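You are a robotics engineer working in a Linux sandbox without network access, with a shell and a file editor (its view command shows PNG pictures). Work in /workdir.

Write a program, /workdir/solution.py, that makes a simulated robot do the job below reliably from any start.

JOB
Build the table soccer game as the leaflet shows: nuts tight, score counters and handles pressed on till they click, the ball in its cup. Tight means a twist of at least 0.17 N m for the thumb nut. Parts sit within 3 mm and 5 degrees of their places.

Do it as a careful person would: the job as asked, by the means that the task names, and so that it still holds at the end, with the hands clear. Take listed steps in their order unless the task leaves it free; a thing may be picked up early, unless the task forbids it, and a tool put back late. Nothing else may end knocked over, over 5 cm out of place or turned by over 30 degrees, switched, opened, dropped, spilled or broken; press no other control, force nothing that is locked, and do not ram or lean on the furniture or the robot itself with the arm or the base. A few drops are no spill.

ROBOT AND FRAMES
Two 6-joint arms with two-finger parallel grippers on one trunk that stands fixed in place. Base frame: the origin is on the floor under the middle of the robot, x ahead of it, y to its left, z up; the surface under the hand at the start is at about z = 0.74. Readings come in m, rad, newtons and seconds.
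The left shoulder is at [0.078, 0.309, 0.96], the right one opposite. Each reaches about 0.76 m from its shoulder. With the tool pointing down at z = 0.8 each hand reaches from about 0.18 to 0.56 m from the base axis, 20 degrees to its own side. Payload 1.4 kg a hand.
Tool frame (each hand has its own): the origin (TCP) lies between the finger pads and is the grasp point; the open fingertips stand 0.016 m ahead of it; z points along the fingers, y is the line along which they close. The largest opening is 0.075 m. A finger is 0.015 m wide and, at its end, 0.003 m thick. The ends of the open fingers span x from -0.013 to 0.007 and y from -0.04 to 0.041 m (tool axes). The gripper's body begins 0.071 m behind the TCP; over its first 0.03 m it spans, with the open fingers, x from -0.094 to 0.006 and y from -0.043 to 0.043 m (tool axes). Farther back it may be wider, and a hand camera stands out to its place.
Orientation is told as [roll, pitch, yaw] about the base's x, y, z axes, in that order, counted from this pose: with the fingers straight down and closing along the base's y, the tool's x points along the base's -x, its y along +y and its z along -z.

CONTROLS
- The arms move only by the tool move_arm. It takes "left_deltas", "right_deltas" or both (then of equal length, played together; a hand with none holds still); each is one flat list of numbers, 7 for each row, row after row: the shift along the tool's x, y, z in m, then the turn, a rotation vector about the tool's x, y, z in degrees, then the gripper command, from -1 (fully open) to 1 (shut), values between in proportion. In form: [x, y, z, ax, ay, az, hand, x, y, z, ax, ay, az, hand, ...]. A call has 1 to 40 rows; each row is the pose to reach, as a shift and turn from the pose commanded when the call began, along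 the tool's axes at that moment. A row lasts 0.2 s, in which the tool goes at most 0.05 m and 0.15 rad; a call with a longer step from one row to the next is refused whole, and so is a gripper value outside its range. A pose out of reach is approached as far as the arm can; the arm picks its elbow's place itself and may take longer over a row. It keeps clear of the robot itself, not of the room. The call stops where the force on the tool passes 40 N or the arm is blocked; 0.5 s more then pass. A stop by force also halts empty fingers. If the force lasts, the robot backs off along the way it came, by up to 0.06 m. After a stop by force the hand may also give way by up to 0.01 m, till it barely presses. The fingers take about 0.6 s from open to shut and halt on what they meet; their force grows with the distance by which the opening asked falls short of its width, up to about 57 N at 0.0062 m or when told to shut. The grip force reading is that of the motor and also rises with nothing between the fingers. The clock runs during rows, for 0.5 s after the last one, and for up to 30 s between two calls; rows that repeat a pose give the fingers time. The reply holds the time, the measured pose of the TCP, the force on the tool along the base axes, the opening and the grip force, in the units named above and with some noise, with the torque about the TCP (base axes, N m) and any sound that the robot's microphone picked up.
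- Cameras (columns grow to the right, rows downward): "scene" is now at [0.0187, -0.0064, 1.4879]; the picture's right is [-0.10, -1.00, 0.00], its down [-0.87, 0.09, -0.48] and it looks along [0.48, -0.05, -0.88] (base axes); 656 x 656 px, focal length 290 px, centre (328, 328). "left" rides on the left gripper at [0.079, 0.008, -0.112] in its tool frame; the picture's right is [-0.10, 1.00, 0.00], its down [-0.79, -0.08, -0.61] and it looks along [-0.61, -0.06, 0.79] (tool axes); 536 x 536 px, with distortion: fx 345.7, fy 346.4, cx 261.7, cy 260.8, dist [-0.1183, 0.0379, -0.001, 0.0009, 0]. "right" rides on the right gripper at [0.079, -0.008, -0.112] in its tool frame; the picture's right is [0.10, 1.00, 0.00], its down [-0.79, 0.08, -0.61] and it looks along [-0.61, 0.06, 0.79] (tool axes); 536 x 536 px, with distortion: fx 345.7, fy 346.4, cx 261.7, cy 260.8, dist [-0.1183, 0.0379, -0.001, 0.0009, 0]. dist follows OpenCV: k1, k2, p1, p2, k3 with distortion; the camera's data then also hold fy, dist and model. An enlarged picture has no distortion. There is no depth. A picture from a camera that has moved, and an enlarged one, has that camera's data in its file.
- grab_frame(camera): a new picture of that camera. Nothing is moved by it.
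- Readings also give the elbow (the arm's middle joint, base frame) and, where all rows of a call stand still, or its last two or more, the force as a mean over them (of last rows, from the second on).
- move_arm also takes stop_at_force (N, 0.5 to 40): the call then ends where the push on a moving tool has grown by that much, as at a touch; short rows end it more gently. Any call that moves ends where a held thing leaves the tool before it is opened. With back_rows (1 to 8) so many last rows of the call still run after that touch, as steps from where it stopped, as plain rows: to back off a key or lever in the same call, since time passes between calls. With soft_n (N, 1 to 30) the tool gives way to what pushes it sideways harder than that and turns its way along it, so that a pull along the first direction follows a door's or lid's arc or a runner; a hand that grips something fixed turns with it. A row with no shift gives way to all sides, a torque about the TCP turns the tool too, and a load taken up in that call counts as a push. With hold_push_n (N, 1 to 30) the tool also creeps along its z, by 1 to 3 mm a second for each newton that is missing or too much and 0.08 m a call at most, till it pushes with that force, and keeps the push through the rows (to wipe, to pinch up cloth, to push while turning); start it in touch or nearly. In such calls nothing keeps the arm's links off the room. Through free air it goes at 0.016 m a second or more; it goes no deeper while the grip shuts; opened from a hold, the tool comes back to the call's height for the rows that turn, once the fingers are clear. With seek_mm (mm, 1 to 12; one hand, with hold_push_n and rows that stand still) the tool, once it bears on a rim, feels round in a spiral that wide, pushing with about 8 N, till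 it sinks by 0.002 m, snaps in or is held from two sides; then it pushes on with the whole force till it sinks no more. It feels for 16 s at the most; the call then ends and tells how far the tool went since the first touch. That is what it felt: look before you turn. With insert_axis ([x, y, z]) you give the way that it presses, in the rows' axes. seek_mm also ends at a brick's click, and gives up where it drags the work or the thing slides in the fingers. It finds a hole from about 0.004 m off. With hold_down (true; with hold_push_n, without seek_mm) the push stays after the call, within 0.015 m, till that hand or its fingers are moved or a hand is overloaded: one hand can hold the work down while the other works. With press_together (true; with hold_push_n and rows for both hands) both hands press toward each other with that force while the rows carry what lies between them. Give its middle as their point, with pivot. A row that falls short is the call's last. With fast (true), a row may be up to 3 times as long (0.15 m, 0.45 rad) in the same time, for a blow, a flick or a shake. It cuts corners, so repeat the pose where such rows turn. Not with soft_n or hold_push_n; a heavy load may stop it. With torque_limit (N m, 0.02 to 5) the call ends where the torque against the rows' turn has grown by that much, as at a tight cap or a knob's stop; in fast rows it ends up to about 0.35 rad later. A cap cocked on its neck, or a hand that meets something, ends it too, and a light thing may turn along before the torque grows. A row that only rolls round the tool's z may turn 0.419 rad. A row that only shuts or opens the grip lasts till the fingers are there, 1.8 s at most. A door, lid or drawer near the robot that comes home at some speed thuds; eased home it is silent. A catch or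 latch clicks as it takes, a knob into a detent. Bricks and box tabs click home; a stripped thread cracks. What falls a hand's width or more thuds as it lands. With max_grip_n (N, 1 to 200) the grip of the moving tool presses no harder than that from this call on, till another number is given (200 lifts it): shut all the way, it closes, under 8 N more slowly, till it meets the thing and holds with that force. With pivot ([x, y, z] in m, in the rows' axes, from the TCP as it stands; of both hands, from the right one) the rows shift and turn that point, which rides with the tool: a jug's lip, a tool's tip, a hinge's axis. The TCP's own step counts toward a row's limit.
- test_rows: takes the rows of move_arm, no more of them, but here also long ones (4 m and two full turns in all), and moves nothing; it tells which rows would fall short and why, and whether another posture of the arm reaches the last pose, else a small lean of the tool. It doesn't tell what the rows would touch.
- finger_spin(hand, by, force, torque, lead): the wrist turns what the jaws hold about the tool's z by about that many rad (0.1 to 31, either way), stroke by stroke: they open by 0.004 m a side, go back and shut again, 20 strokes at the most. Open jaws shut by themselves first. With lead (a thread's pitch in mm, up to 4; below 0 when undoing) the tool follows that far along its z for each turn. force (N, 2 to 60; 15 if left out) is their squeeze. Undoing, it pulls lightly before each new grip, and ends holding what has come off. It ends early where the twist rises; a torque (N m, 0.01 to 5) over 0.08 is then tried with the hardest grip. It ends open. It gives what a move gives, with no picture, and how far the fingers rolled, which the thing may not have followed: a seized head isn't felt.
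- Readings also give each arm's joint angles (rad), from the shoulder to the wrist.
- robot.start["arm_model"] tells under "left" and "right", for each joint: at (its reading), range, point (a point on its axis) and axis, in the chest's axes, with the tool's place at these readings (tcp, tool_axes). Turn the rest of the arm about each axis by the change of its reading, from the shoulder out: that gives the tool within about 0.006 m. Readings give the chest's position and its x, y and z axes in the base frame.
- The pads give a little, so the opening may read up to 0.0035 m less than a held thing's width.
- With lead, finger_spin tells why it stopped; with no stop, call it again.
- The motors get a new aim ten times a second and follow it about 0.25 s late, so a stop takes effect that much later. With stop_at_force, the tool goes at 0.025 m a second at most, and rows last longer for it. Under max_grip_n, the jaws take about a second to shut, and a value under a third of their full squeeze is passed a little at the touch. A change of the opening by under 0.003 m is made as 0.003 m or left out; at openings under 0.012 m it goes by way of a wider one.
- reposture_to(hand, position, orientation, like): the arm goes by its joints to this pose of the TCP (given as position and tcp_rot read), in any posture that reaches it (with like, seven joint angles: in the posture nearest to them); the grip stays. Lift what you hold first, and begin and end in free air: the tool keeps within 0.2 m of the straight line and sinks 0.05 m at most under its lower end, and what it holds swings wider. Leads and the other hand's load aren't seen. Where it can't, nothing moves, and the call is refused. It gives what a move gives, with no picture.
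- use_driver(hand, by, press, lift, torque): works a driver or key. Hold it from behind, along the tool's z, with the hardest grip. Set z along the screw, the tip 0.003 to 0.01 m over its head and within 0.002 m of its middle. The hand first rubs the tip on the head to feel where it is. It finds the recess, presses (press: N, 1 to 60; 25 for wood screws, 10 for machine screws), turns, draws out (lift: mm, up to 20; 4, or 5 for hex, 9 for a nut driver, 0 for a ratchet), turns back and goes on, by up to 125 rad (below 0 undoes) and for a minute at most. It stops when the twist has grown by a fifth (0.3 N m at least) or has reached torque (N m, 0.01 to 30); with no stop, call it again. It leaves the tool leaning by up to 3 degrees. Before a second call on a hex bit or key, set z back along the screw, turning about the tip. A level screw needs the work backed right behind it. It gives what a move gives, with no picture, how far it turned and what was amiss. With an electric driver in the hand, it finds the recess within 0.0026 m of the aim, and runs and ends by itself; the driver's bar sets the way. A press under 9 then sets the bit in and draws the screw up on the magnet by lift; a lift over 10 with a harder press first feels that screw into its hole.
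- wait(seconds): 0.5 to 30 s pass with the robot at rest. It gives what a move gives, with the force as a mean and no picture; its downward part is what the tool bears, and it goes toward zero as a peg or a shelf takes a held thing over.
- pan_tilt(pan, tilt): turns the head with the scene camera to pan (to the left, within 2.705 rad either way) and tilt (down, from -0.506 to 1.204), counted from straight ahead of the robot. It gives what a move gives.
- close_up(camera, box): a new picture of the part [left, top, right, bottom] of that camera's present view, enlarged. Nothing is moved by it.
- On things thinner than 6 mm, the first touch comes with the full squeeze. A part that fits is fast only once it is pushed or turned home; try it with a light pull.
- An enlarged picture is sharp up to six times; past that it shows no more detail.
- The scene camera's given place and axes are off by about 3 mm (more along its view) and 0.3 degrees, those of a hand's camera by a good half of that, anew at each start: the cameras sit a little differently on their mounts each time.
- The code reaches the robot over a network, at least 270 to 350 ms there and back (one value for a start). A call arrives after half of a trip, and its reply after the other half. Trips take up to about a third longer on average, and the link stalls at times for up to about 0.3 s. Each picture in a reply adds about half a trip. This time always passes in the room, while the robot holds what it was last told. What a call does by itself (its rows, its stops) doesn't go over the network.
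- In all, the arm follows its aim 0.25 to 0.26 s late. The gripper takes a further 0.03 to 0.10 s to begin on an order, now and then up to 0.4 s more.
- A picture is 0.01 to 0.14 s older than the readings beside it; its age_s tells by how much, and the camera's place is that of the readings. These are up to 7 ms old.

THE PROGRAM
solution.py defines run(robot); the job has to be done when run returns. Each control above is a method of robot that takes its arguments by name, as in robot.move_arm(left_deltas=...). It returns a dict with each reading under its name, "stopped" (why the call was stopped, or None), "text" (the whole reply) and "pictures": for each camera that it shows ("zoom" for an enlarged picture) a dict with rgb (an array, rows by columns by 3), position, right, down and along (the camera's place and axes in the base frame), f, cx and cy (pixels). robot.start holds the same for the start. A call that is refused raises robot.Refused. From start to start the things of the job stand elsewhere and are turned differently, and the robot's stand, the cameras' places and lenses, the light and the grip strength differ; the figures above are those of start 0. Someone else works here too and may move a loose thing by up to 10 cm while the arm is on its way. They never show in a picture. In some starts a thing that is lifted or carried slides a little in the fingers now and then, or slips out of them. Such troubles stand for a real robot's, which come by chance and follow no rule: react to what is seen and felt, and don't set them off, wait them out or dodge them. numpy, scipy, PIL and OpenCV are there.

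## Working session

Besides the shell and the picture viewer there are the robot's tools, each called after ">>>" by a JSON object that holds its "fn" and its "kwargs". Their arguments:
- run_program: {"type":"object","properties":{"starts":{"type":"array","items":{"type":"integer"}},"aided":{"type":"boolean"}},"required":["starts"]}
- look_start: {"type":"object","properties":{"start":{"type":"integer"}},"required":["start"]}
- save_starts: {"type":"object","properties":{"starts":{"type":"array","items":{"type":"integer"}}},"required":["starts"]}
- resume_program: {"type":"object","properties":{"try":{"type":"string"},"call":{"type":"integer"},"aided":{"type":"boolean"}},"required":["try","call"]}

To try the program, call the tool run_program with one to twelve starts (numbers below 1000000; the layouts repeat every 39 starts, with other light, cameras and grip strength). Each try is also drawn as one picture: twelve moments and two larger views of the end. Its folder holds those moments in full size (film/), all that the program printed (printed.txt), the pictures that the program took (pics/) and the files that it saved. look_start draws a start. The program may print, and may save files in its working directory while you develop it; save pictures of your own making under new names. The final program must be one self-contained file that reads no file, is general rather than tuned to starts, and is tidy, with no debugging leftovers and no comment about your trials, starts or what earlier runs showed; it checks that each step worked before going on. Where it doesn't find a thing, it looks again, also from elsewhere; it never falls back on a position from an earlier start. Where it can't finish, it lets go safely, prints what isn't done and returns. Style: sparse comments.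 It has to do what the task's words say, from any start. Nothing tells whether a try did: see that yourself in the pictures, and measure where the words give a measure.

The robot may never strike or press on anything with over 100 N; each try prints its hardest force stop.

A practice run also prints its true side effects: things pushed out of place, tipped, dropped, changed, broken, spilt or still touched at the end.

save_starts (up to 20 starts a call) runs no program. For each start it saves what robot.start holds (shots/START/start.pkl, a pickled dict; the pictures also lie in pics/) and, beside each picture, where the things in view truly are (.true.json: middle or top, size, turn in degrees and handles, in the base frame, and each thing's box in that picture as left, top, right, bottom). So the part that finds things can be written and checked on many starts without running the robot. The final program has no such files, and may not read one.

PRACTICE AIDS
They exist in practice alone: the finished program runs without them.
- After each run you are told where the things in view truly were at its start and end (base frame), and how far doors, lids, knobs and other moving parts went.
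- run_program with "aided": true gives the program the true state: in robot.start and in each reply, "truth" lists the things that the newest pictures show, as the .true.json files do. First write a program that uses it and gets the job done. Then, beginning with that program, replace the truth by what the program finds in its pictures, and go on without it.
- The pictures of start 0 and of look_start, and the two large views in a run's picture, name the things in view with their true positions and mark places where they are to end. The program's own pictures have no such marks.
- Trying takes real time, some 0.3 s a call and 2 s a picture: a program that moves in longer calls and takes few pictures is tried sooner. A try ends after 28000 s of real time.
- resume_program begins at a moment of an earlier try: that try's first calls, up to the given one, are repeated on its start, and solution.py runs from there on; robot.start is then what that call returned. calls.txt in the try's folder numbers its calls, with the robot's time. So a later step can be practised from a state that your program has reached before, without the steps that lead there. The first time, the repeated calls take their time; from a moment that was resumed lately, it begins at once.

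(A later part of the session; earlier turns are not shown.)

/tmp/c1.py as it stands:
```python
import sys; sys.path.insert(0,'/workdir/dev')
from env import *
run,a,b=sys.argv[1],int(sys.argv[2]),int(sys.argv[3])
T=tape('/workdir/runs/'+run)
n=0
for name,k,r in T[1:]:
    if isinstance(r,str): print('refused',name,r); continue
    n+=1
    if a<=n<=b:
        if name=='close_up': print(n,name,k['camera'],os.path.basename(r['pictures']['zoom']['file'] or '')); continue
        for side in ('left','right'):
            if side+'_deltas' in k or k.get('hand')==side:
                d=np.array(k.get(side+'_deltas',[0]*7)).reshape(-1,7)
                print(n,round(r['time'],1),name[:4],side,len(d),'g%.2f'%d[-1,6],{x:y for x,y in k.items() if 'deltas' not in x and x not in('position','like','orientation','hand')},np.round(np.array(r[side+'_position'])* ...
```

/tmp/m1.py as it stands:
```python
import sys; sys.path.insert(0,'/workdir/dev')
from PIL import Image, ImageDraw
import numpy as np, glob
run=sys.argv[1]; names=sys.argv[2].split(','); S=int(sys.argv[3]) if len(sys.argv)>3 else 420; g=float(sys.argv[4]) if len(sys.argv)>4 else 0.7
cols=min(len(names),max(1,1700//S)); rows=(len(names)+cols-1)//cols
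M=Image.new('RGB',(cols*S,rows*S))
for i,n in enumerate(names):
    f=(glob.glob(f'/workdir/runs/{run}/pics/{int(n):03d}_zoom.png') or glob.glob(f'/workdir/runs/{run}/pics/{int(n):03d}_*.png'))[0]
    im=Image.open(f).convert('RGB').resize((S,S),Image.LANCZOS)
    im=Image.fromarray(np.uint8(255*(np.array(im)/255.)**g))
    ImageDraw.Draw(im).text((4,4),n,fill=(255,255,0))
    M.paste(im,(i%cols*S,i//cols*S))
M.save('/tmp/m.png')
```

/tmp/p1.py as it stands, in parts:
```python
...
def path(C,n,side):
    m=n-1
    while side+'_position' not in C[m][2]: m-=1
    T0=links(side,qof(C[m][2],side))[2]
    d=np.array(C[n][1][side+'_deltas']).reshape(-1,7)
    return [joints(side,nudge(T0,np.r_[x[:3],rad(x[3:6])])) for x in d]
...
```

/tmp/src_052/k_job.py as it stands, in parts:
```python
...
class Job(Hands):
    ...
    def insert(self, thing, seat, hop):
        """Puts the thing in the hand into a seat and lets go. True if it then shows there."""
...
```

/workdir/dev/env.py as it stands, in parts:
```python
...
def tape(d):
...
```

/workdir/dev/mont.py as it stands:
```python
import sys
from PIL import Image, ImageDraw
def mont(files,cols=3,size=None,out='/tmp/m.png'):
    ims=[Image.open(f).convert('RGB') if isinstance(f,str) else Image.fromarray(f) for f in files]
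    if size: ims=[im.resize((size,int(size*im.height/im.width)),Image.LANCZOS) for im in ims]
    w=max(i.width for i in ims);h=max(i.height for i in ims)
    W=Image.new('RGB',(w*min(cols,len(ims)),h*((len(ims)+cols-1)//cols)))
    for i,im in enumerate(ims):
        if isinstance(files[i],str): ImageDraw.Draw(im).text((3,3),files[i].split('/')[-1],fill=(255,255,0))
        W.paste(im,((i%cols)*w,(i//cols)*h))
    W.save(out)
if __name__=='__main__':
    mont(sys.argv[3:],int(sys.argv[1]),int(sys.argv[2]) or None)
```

View /workdir/runs/052_start122/film.png

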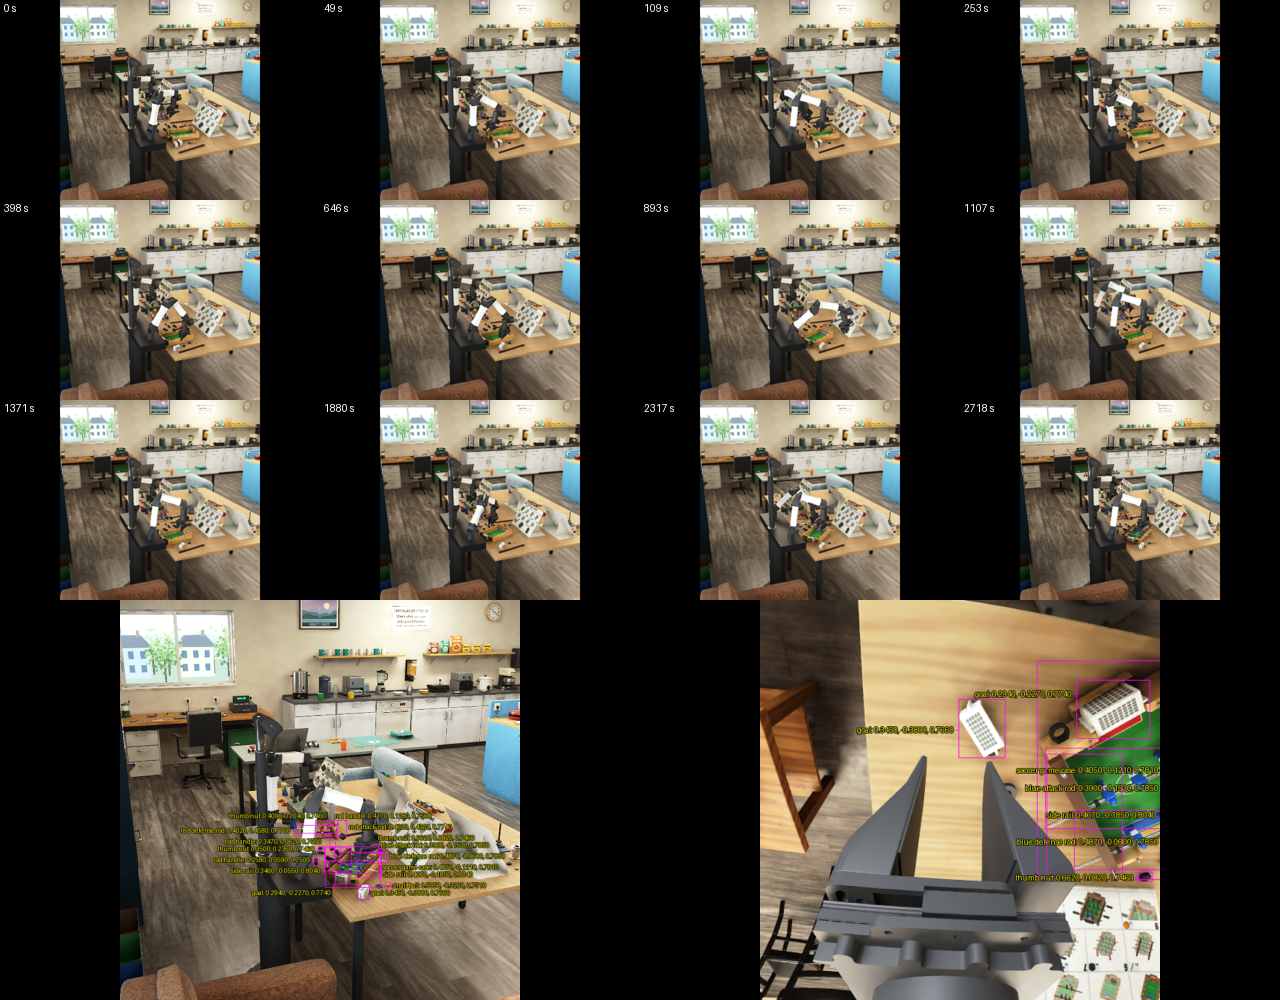

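```bash
cd /workdir; sed -n 98,104p runs/052_start122/log.txt | cut -c1-200; python3 /tmp/c1.py 052_start122 197 222 | grep close; sed -n 100,103p runs/052_start122/log.txt; cat /tmp/v2.py; python3 - <<'E'
import sys; sys.path.insert(0,'/workdir/dev')
from env import *
T=tape('/workdir/runs/052_start122')
n=0
for name,k,r in T[1:]:
    if isinstance(r,str): continue
    n+=1
    if n in (205,219,304):
        for t in r.get('truth',[]):
            if 'goal' in str(t): print(n,t)
E
```

```text
[194 448s] TEST DROP goal 8 of 29 [ 376.27 -358.58  847.84]
[197 452s] TROUBLE the goal was dropped
[205 462s]   offer goal [ 336.49 -381.98  760.  ] 131 0.09 0.09 False
[215 489s]   offer goal [ 333.48 -380.37  768.56] 27 0.2 0.2 False
[219 504s]   fit goal [ -0.24  -0.24   3.    -0.56 -12.66  -0.19] 0.14 = 0.27 0.07 78
[219 504s]   offer goal [ 336.35 -384.07  766.82] 90 0.19 0.03 False
[219 504s]   offer goal [ 333.16 -385.47  760.  ] -52 0.09 0.01 False
201 close_up right 239_zoom.png
203 close_up right 241_zoom.png
205 close_up right 243_zoom.png
207 close_up right 246_zoom.png
209 close_up right 248_zoom.png
211 close_up right 250_zoom.png
213 close_up right 252_zoom.png
215 close_up right 254_zoom.png
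217 close_up right 257_zoom.png
219 close_up right 259_zoom.png
221 close_up right 261_zoom.png
[205 462s]   offer goal [ 336.49 -381.98  760.  ] 131 0.09 0.09 False
[215 489s]   offer goal [ 333.48 -380.37  768.56] 27 0.2 0.2 False
[219 504s]   fit goal [ -0.24  -0.24   3.    -0.56 -12.66  -0.19] 0.14 = 0.27 0.07 78
[219 504s]   offer goal [ 336.35 -384.07  766.82] 90 0.19 0.03 False
import sys; sys.path.insert(0,'/workdir/dev')
from env import *
run=sys.argv[1]; a,b=int(sys.argv[2]),int(sys.argv[3]); kind=sys.argv[4]; F=[r for r in fits(run) if a<=r['n']<=b]; ims=[]
for n in sorted({r['n'] for r in F}):
    rs=[r for r in F if r['n']==n and kind in r['kind']]
    if rs:
        r=max(rs,key=lambda r:r['score']); v=mkview(r['views'][0]); items=[(KINDS[r['kind']].body,r['pose'])]+[(CASE.body,q['pose']) for q in F if q['n']==n and q['kind']=='case' and kind!='case'][-1:]
        im=draw(v,items,1); cv2.putText(im,f"{n} {r['score']:.2f}",(5,30),0,1,(255,255,0),2); ims.append(im)
mont(ims[:int(sys.argv[5])],4,350)
205 {'name': 'goal', 'centre': [0.347, -0.383, 0.766], 'size': [0.072, 0.03, 0.04], 'yaw': -141.0, 'tilt': 11, 'foot_top_z': [0.74, 0.793]}
205 {'name': 'goal', 'centre': [0.216, -0.221, 0.774], 'size': [0.072, 0.03, 0.04], 'yaw': 101.0, 'tilt': 0, 'foot_top_z': [0.754, 0.794]}
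219 {'name': 'goal', 'centre': [0.347, -0.383, 0.766], 'size': [0.072, 0.03, 0.04], 'yaw': -141.0, 'tilt': 11, 'foot_top_z': [0.74, 0.793]}
219 {'name': 'goal', 'centre': [0.216, -0.221, 0.774], 'size': [0.072, 0.03, 0.04], 'yaw': 101.0, 'tilt': 0, 'foot_top_z': [0.754, 0.794]}
304 {'name': 'goal', 'centre': [0.347, -0.383, 0.766], 'size': [0.072, 0.03, 0.04], 'yaw': -141.0, 'tilt': 11, 'foot_top_z': [0.74, 0.793]}
304 {'name': 'goal', 'centre': [0.243, -0.26, 0.774], 'size': [0.072, 0.03, 0.04], 'yaw': 117.0, 'tilt': 0, 'foot_top_z': [0.754, 0.794]}
```

```bash
cd /workdir; python3 /tmp/m1.py 052_start122 239,241,243,246,248,250,257,259 420 1
```

```text
(no output)
```

View /tmp/m.png

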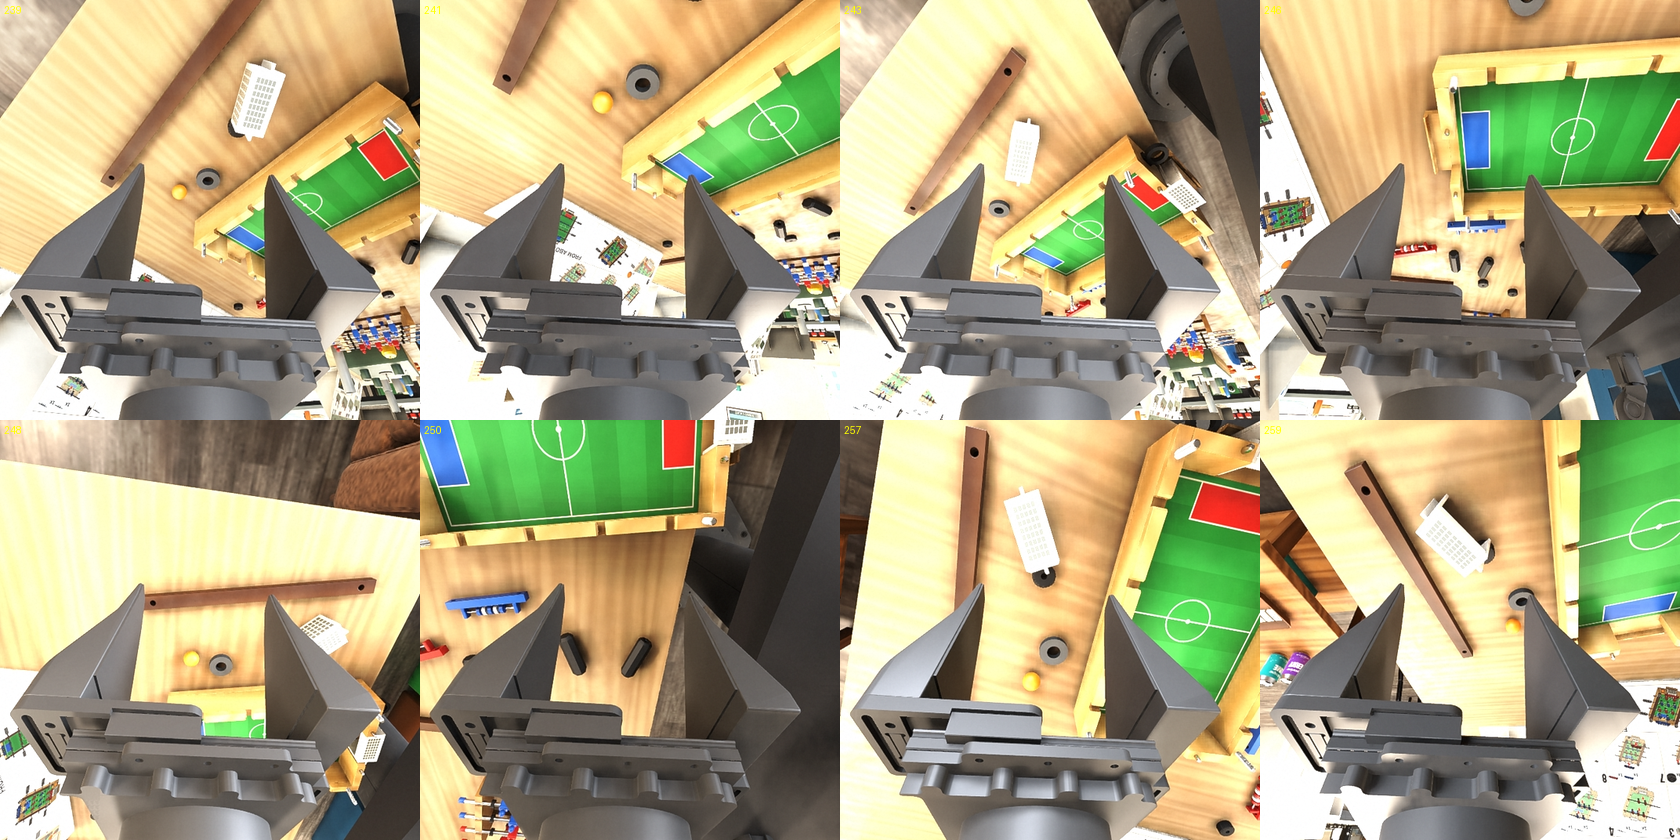

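```bash
cd /workdir; cat > /tmp/t1.py <<'E'
import sys; sys.path.insert(0,'/workdir/dev')
from env import *
run=sys.argv[1]; frag=sys.argv[2]; ns=set(map(int,sys.argv[3].split(',')))
T=tape('/workdir/runs/'+run)
n=0
for name,k,r in T[1:]:
    if isinstance(r,str): continue
    n+=1
    if n in ns:
        print(n,name,os.path.basename(r['pictures']['zoom']['file'] or '') if name=='close_up' else '')
        for t in r.get('truth',[]):
            if frag in t['name']: print('   ',t)
E
python3 /tmp/t1.py 052_start126 goal 87,89,91,93,95,320,322,324,350,352,354,356,378,380,403,405; python3 /tmp/t1.py 052_start129 'counter' 342,344,346,348,350,352,354; sed -n 130,192p runs/052_start126/log.txt | cut -c1-180
```

```text
87 close_up 112_zoom.png
    {'name': 'goal', 'centre': [0.443, -0.133, 0.769], 'size': [0.072, 0.03, 0.04], 'yaw': -173.0, 'tilt': 90, 'foot_top_z': [0.754, 0.784]}
    {'name': 'goal', 'centre': [0.596, -0.315, 0.76], 'size': [0.072, 0.03, 0.04], 'yaw': -140.0, 'tilt': 0, 'foot_top_z': [0.74, 0.78]}
89 close_up 114_zoom.png
    {'name': 'goal', 'centre': [0.443, -0.133, 0.769], 'size': [0.072, 0.03, 0.04], 'yaw': -173.0, 'tilt': 90, 'foot_top_z': [0.754, 0.784]}
    {'name': 'goal', 'centre': [0.596, -0.315, 0.76], 'size': [0.072, 0.03, 0.04], 'yaw': -140.0, 'tilt': 0, 'foot_top_z': [0.74, 0.78]}
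91 close_up 117_zoom.png
    {'name': 'goal', 'centre': [0.443, -0.133, 0.769], 'size': [0.072, 0.03, 0.04], 'yaw': -173.0, 'tilt': 90, 'foot_top_z': [0.754, 0.784]}
    {'name': 'goal', 'centre': [0.596, -0.315, 0.76], 'size': [0.072, 0.03, 0.04], 'yaw': -140.0, 'tilt': 0, 'foot_top_z': [0.74, 0.78]}
93 close_up 119_zoom.png
    {'name': 'goal', 'centre': [0.443, -0.133, 0.769], 'size': [0.072, 0.03, 0.04], 'yaw': -173.0, 'tilt': 90, 'foot_top_z': [0.754, 0.784]}
    {'name': 'goal', 'centre': [0.596, -0.315, 0.76], 'size': [0.072, 0.03, 0.04], 'yaw': -140.0, 'tilt': 0, 'foot_top_z': [0.74, 0.78]}
95 close_up 122_zoom.png
    {'name': 'goal', 'centre': [0.443, -0.133, 0.769], 'size': [0.072, 0.03, 0.04], 'yaw': -173.0, 'tilt': 90, 'foot_top_z': [0.754, 0.784]}
    {'name': 'goal', 'centre': [0.596, -0.315, 0.76], 'size': [0.072, 0.03, 0.04], 'yaw': -140.0, 'tilt': 0, 'foot_top_z': [0.74, 0.78]}
320 close_up 368_zoom.png
    {'name': 'goal', 'centre': [0.335, -0.214, 0.769], 'size': [0.072, 0.03, 0.04], 'yaw': -152.0, 'tilt': 90, 'foot_top_z': [0.754, 0.784]}
    {'name': 'goal', 'centre': [0.228, -0.246, 0.774], 'size': [0.072, 0.03, 0.04], 'yaw': 112.0, 'tilt': 0, 'foot_top_z': [0.754, 0.794]}
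322 close_up 370_zoom.png
    {'name': 'goal', 'centre': [0.335, -0.214, 0.769], 'size': [0.072, 0.03, 0.04], 'yaw': -152.0, 'tilt': 90, 'foot_top_z': [0.754, 0.784]}
    {'name': 'goal', 'centre': [0.228, -0.246, 0.774], 'size': [0.072, 0.03, 0.04], 'yaw': 112.0, 'tilt': 0, 'foot_top_z': [0.754, 0.794]}
324 close_up 372_zoom.png
    {'name': 'goal', 'centre': [0.335, -0.214, 0.769], 'size': [0.072, 0.03, 0.04], 'yaw': -152.0, 'tilt': 90, 'foot_top_z': [0.754, 0.784]}
    {'name': 'goal', 'centre': [0.228, -0.246, 0.774], 'size': [0.072, 0.03, 0.04], 'yaw': 112.0, 'tilt': 0, 'foot_top_z': [0.754, 0.794]}
350 move_arm 
    {'name': 'goal', 'centre': [0.372, -0.374, 0.755], 'size': [0.072, 0.03, 0.04], 'yaw': 15.0, 'tilt': 90, 'foot_top_z': [0.74, 0.77]}
    {'name': 'goal', 'centre': [0.228, -0.246, 0.774], 'size': [0.072, 0.03, 0.04], 'yaw': 112.0, 'tilt': 0, 'foot_top_z': [0.754, 0.794]}
352 move_arm 
    {'name': 'goal', 'centre': [0.372, -0.374, 0.755], 'size': [0.072, 0.03, 0.04], 'yaw': 15.0, 'tilt': 90, 'foot_top_z': [0.74, 0.77]}
    {'name': 'goal', 'centre': [0.228, -0.246, 0.774], 'size': [0.072, 0.03, 0.04], 'yaw': 112.0, 'tilt': 0, 'foot_top_z': [0.754, 0.794]}
354 close_up 404_zoom.png
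    {'name': 'goal', 'centre': [0.372, -0.374, 0.755], 'size': [0.072, 0.03, 0.04], 'yaw': 15.0, 'tilt': 90, 'foot_top_z': [0.74, 0.77]}
    {'name': 'goal', 'centre': [0.228, -0.246, 0.774], 'size': [0.072, 0.03, 0.04], 'yaw': 112.0, 'tilt': 0, 'foot_top_z': [0.754, 0.794]}
356 close_up 406_zoom.png
    {'name': 'goal', 'centre': [0.372, -0.374, 0.755], 'size': [0.072, 0.03, 0.04], 'yaw': 15.0, 'tilt': 90, 'foot_top_z': [0.74, 0.77]}
    {'name': 'goal', 'centre': [0.228, -0.246, 0.774], 'size': [0.072, 0.03, 0.04], 'yaw': 112.0, 'tilt': 0, 'foot_top_z': [0.754, 0.794]}
378 close_up 429_zoom.png
    {'name': 'goal', 'centre': [0.372, -0.374, 0.755], 'size': [0.072, 0.03, 0.04], 'yaw': 15.0, 'tilt': 90, 'foot_top_z': [0.74, 0.77]}
    {'name': 'goal', 'centre': [0.228, -0.246, 0.774], 'size': [0.072, 0.03, 0.04], 'yaw': 112.0, 'tilt': 0, 'foot_top_z': [0.754, 0.794]}
380 close_up 431_zoom.png
    {'name': 'goal', 'centre': [0.372, -0.374, 0.755], 'size': [0.072, 0.03, 0.04], 'yaw': 15.0, 'tilt': 90, 'foot_top_z': [0.74, 0.77]}
    {'name': 'goal', 'centre': [0.228, -0.246, 0.774], 'size': [0.072, 0.03, 0.04], 'yaw': 112.0, 'tilt': 0, 'foot_top_z': [0.754, 0.794]}
403 close_up 455_zoom.png
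    {'name': 'goal', 'centre': [0.372, -0.374, 0.755], 'size': [0.072, 0.03, 0.04], 'yaw': 15.0, 'tilt': 90, 'foot_top_z': [0.74, 0.77]}
    {'name': 'goal', 'centre': [0.228, -0.246, 0.774], 'size': [0.072, 0.03, 0.04], 'yaw': 112.0, 'tilt': 0, 'foot_top_z': [0.754, 0.794]}
405 close_up 457_zoom.png
    {'name': 'goal', 'centre': [0.372, -0.374, 0.755], 'size': [0.072, 0.03, 0.04], 'yaw': 15.0, 'tilt': 90, 'foot_top_z': [0.74, 0.77]}
    {'name': 'goal', 'centre': [0.228, -0.246, 0.774], 'size': [0.072, 0.03, 0.04], 'yaw': 112.0, 'tilt': 0, 'foot_top_z': [0.754, 0.794]}
342 close_up 391_zoom.png
344 close_up 393_zoom.png
346 close_up 395_zoom.png
348 close_up 397_zoom.png
350 close_up 399_zoom.png
352 close_up 401_zoom.png
354 close_up 403_zoom.png
[269 661s] DONE goal
[269 661s] CHECKPOINT 269
[269 661s] stand goal 1.5 [ 370. -190.] 21 [14794.19     0.12]
[269 661s] route ball 1 hops 3.3 right 18 checks [ 265. -405.] tilts 0.0 0.0
[271 673s]   fit ball [ 3.04 -0.21  0.1  -0.03 -0.01 -0.  ] 0.99 = 0.99 1 38
[275 682s]   fit ball [-0.06  1.18 -0.18  0.03 -0.   -0.  ] 0.94 = 0.88 1 33
[275 682s]   hover [-1.4  -1.9  -0.94  0.65 -0.08 -0.38]
[276 688s]   at grasp [ 0.74 -0.82  1.38  0.49 -0.11 -0.38]
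[279 692s]   width 21.1 22.0 [ 1.   -1.05  1.48  0.6  -0.11 -0.26]
[281 700s]   fit ball [ 0.17 -0.18  0.04  0.42  0.15  0.05] 0.95 = 0.89 1 16
[282 703s]   laid [-1.03  0.3  -0.16  0.21  0.07 -0.09]
[285 707s] route case 1 hops 2.0 right 4 checks [ 370. -190.] tilts 0.0 0.0
[287 714s]   fit case [-1.87  2.75 -1.9   0.15  0.12  0.29] 0.91 = 0.83 1 545
[291 723s]   fit case [ 0.24  0.56 -0.03  0.11  0.03  0.03] 0.93 = 0.86 1 600
[291 723s]   hover [ 0.67 -0.33 -2.82  0.23 -0.24  0.05]
[293 736s]   at grasp [-0.1  -0.   -0.69 -0.1  -0.12 -0.19]
[295 739s]   width 11.9 15.0 [ 0.26 -0.4  -0.21  0.02 -0.01 -0.02]
[314 768s]   fit case [ 0.54  0.21  0.75 -0.28  0.27  0.38] 0.96 = 0.92 1 877
[314 768s] case off [-5.13  0.3   0.    0.    0.    0.74]
[320 778s]   offer goal [ 329.65 -216.75  770.79] 14 0.47 0.47 True
[324 789s]   fit goal [ 1.86  0.57 -1.52 -0.27  0.5  -1.18] 0.62 = 0.72 0.54 184
[324 789s] found goal [ 329.5  -215.13  768.94] 40 0.47
[324 789s] route goal 3 hops 16.1 right 1370 checks [ 370. -375.] tilts 0.0 0.0
[324 789s] route goal 3 hops 16.1 right 1370 checks [ 370. -375.] tilts 0.0 0.0
[326 800s]   fit goal [-0.15  1.05  0.05 -0.17  0.01 -0.3 ] 1.03 = 0.69 1.52 140
[330 807s]   fit goal [ 0.12 -0.01 -0.81  0.01  0.22  0.09] 1.0 = 0.65 1.52 142
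[330 807s]   hover [ 1.29  1.48  1.17 -0.26 -0.01 -0.18]
[331 814s]   at grasp [-0.32  0.45 -0.59 -0.14  0.18 -0.1 ]
[333 816s]   width 59.5 60.0 [ 0.25  0.65 -0.18 -0.03  0.17 -0.32]
[336 829s]   fit goal [ 0.58 -0.14  0.32  0.28 -0.09 -0.18] 0.97 = 0.62 1.52 123
[337 831s]   laid [ 0.5   0.66  0.64  0.01 -0.05  0.17]
[340 836s] route goal 2 hops 11.1 right 966 checks [ 340. -420.] tilts 45.0 45.0
[342 843s]   fit goal [-0.53 -0.34  1.36  0.47  0.55  0.16] 0.71 = 0.5 1 69
[346 850s]   fit goal [0. 0. 0. 0. 0. 0.] 0.0 = 0.0 0.71 0
[346 850s]   fit goal [0. 0. 0. 0. 0. 0.] 0.0 = 0.0 0.71 0
[346 850s]   hover [ 0.37 -1.08  0.68 -0.04 -0.09 -0.48]
[347 856s]   at grasp [ 0.83 -1.29  0.08  0.06  0.05 -0.51]
[349 858s]   width 71.1 60.0 [ 1.17 -2.05  0.71  0.26  0.04 -0.59]
[356 870s]   offer goal [ 366.07 -374.72  755.  ] 105 0.37 0.15 False
[356 870s]   offer goal [ 367.2  -376.82  760.  ] 106 0.32 0.13 False
[366 890s]   offer goal [ 365.76 -375.32  755.  ] 105 0.4 0.16 False
[366 890s]   offer goal [ 367.36 -377.66  760.  ] 105 0.27 0.11 False
[366 890s]   offer goal [ 365.7  -375.29  755.  ] -74 0.2 0.08 False
[376 913s]   offer goal [ 365.76 -375.32  755.  ] 105 0.4 0.16 False
[380 931s]   fit goal [-0.   -1.34 -0.96  0.15  0.42 -0.32] 0.44 = 0.63 0.31 168
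[380 931s]   offer goal [ 367.36 -377.66  760.  ] 105 0.27 0.02 False
[380 931s]   offer goal [ 365.7  -375.29  755.  ] -74 0.2 0.01 False
[396 963s] ['left hand out of reach, approached as far as the arm can: row 7 (row 7: joint 4 at its end (1 is at the shoulder); short by 0.03 m and 0.017 rad)']
[400 969s]   offer goal [ 365.76 -375.32  755.  ] 105 0.4 0.03 False
[400 969s]   offer goal [ 367.36 -377.66  760.  ] 105 0.27 0.02 False
[400 969s]   offer goal [ 365.7  -375.29  755.  ] -74 0.2 0.01 False
[400 969s]   offer goal [ 365.76 -375.32  755.  ] 105 0.4 0.03 False
[405 1001s]   fit goal [-1.15  1.05  0.09 -0.2  -0.25  0.64] 0.83 = 0.75 0.91 175
[405 1001s] found goal [ 364.72 -375.51  756.15] 174 0.4
[405 1001s] route goal 2 hops 12.3 right 966 checks [ 340. -420.] tilts 45.0 45.0
[405 1001s] route goal 2 hops 12.3 right 966 checks [ 340. -420.] tilts 45.0 45.0
[407 1012s]   fit goal [ 0.24 -2.82  1.22  0.45  0.91 -0.53] 0.76 = 0.58 1 83
[411 1018s]   fit goal [0. 0. 0. 0. 0. 0.] 0.0 = 0.0 0.71 0
[411 1018s]   fit goal [0. 0. 0. 0. 0. 0.] 0.0 = 0.0 0.71 0
[411 1018s]   hover [ 0.3  -1.55  1.13  0.45  0.04 -0.2 ]
[412 1025s]   at grasp [ 0.82 -0.03 -0.25  0.1   0.06 -0.25]
[414 1027s]   width 71.1 60.0 [ 0.54 -0.04  0.04  0.1  -0.05 -0.37]
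[421 1038s]   offer goal [ 365.96 -374.78  755.  ] 106 0.37 0.01 False
```

```bash
cd /workdir; python3 /tmp/c1.py 052_start126 338 349 | cut -c1-200;  python3 /tmp/m1.py 052_start126 112,114,119,122,392,395,397,404,391,393,395,397 420 0.9; cp /tmp/m.png /tmp/m2.png; python3 /tmp/m1.py 052_start129 391,393,395,397 420 0.9
```

```text
338 832.6 move right 2 g1.00 {} [ 372. -371.  776.] [  1.   0. -74.] F [1.0, 0.1, 1.4] w 0.0595 17.7  
339 833.9 move right 1 g-1.00 {} [ 372. -371.  776.] [  1.   0. -74.] F [1.1, -0.5, 0.3] w 0.0751 0.2  
340 835.7 move right 5 g-1.00 {} [ 370. -370.  811.] [  1.   0. -74.] F [0.3, 0.7, -1.1] w 0.0751 0.1  
341 843.2 move right 18 g-1.00 {} [ 368. -356.  830.] [  1. -44. -75.] F [-0.8, -0.3, 0.9] w 0.0751 0.1  
342 close_up right 391_zoom.png
343 844.8 move right 1 g-1.00 {} [ 368. -356.  830.] [  1. -44. -75.] F [0.2, 0.1, 0.9] w 0.0751 0.0  
344 846.5 move right 4 g-1.00 {} [ 368. -354.  795.] [ -0. -44. -75.] F [-0.9, 0.3, 1.3] w 0.0751 0.0  
345 850.1 move right 14 g-1.00 {} [ 366. -355.  786.] [  0. -45. -74.] F [-0.3, 0.3, 1.3] w 0.0751 0.1  
346 close_up right 395_zoom.png
347 856.5 move right 25 g-1.00 {} [ 366. -355.  771.] [ -0. -45. -74.] F [-0.8, -0.7, 1.1] w 0.0751 0.1  
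348 857.5 move right 1 g1.00 {'max_grip_n': 20} [ 366. -355.  770.] [ -1. -45. -74.] F [-1.3, -0.2, -0.2] w 0.0711 17.3  
349 858.5 move right 1 g1.00 {} [ 366. -355.  770.] [ -1. -45. -74.] F [-0.3, -0.3, 0.7] w 0.0711 17.9  Traceback (most recent call last):
  File "/tmp/m1.py", line 8, in <module>
    f=(glob.glob(f'/workdir/runs/{run}/pics/{int(n):03d}_zoom.png') or glob.glob(f'/workdir/runs/{run}/pics/{int(n):03d}_*.png'))[0]
      ~~~~~~~~~~~~~~~~~~~~~~~~~~~~~~~~~~~~~~~~~~~~~~~~~~~~~~~~~~~~~~~~~~~~~~~~~~~~~~~~~~~~~~~~~~~~~~~~~~~~~~~~~~~~~~~~~~~~~~~~~~~^^^
IndexError: list index out of range
```

View /tmp/m2.png

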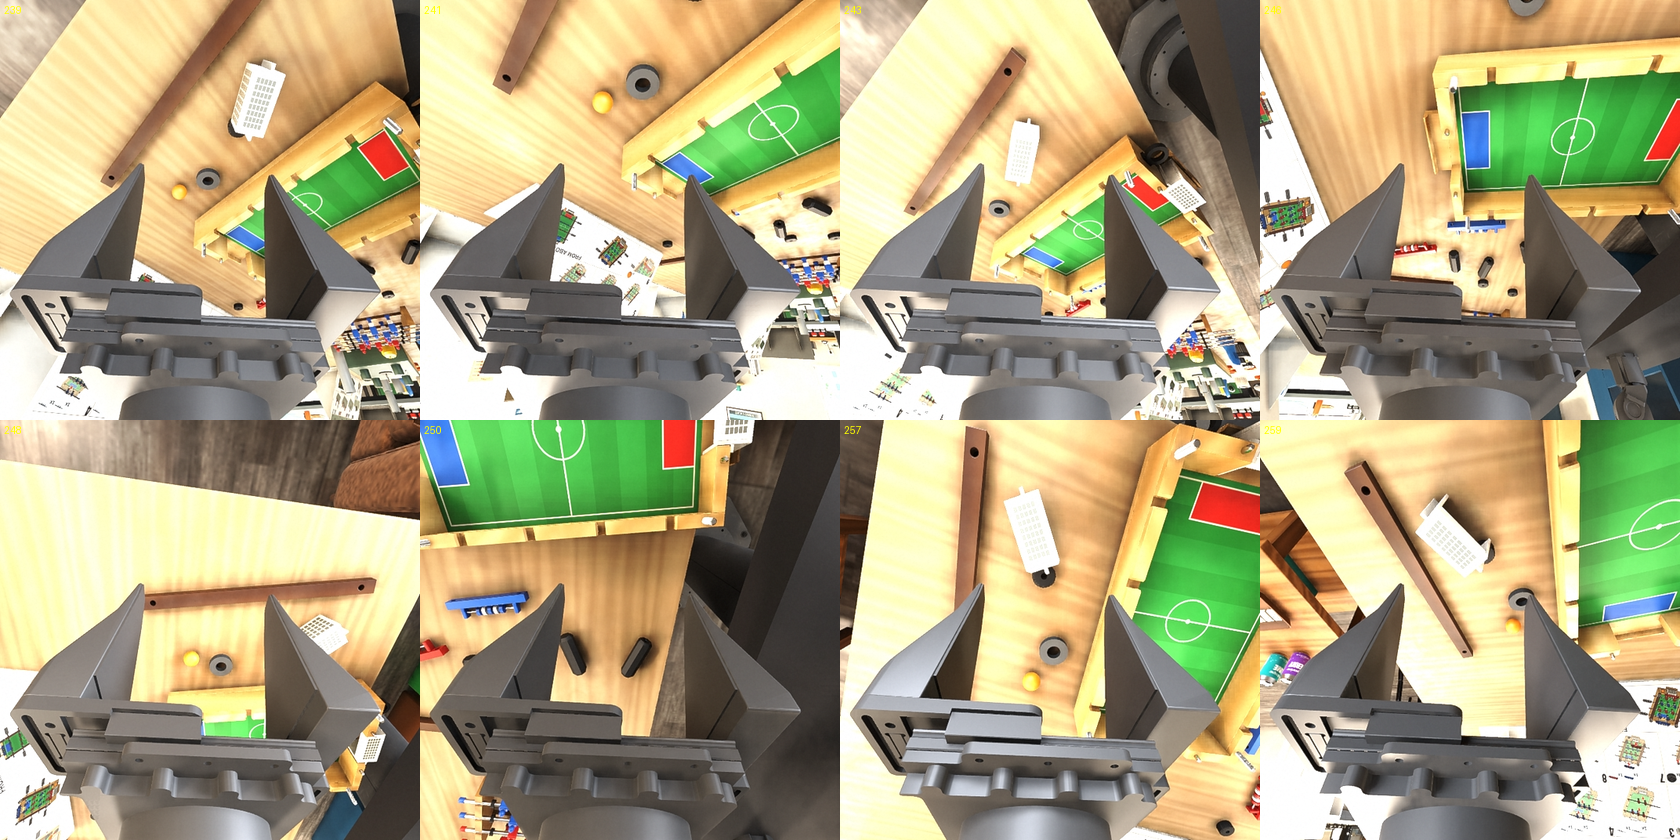

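View /tmp/m.png

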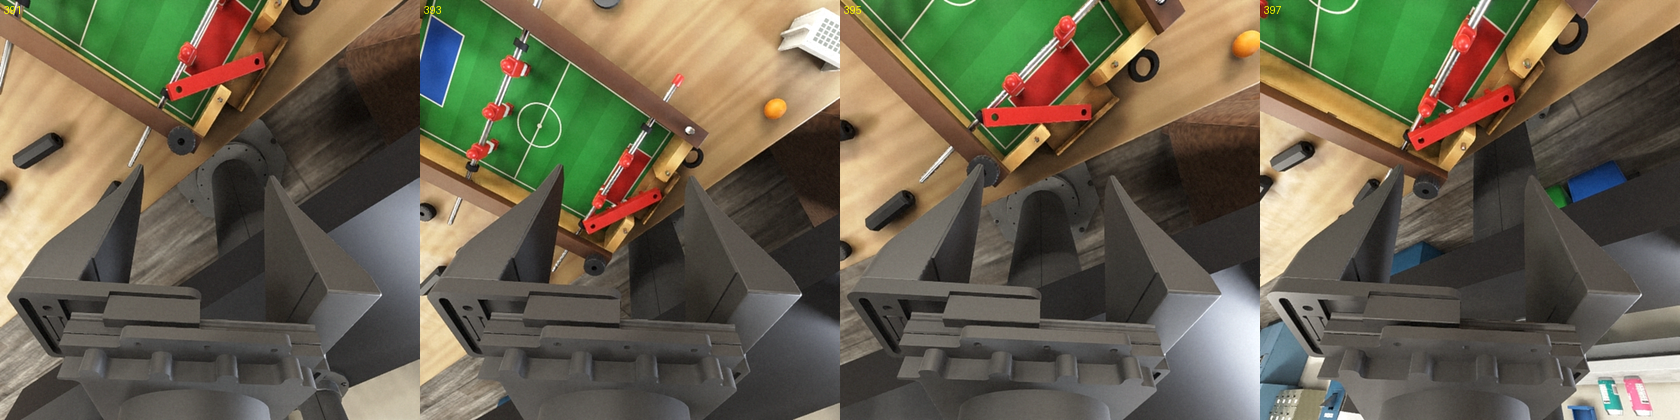

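```bash
cd /workdir; python3 /tmp/m1.py 052_start126 112,114,119,122,391,395,404,406 420 0.9; sed -n 29,34p runs/052_start126/log.txt; sed -n 217,236p runs/052_start129/log.txt | cut -c1-200; python3 /tmp/t1.py 052_start129 'score' 342,348
```

```text
[80 193s] TEST DROP goal 21 of 35 [ 336.98 -174.2   870.21]
[83 197s] TROUBLE the goal was dropped
[91 208s]   offer goal [ 439.7  -132.31  766.96] -158 0.43 0.43 True
[95 221s]   fit goal [ 6.02  2.26  2.92  0.2  -0.58 -2.75] 0.26 = 0.65 0.1 138
[95 221s]   offer goal [ 439.52 -130.87  766.13] 13 0.42 0.07 True
[95 221s]   offer goal [ 438.71 -132.87  768.35] -148 0.41 0.07 True
[336 729s] TEST DROP red score counter 32 of 44 [ 319.88 -129.7   863.73]
[338 731s] TROUBLE the red score counter was dropped
[344 740s]   offer red score counter [ 317.69 -136.21  779.77] 160 0.31 0.31 True
[348 747s]   fit red score counter [ 0.21 -0.03  1.59 -0.63  0.22  0.04] 0.72 = 0.51 1 141
[348 747s] found red score counter [ 317.41 -136.66  781.28] 160 0.31
[350 750s]   fit case [ 0.02  1.49  0.1  -0.1  -0.16 -0.23] 0.98 = 0.97 1 598
[354 758s]   fit red score counter [-1.12  1.38  1.04  0.09 -0.    0.22] 0.72 = 0.52 1 142
[354 758s] TROUBLE it cannot be brought to its place
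[356 761s]   fit case [-0.16  0.21  0.79 -0.28 -0.04  0.02] 0.98 = 0.97 1 601
[356 761s] stand red score counter 2.1 [ 515. -130.] 18 [4. 0.]
[356 761s] route case 1 hops 2.7 right 20 checks [ 515. -130.] tilts 0.0 0.0
[358 769s]   fit case [-0.86 -1.91 -0.03 -0.05  0.15 -0.25] 0.97 = 0.95 1 303
[362 776s]   fit case [-0.12  2.77 -0.23  0.11 -0.07  0.33] 0.97 = 0.93 1 342
[362 776s]   hover [ 0.3  -2.67 -1.02 -0.1  -0.04  0.34]
[364 789s]   at grasp [ 0.57  1.51 -0.07 -0.26  0.16 -0.19]
[366 792s]   width 15.0 15.0 [ 0.92  0.19 -0.19 -0.09  0.22  0.1 ]
[380 813s]   fit case [-2.56  3.01  0.37  0.05  0.01  0.76] 0.98 = 0.95 1 466
[380 813s] case off [-2.77  4.9   0.    0.    0.    0.94]
[384 822s]   fit red score counter [ 0.55 -0.08  1.86 -0.95 -0.02 -0.12] 0.73 = 0.53 1 153
[384 822s] TROUBLE it cannot be brought to its place
342 close_up 391_zoom.png
348 close_up 397_zoom.png
```

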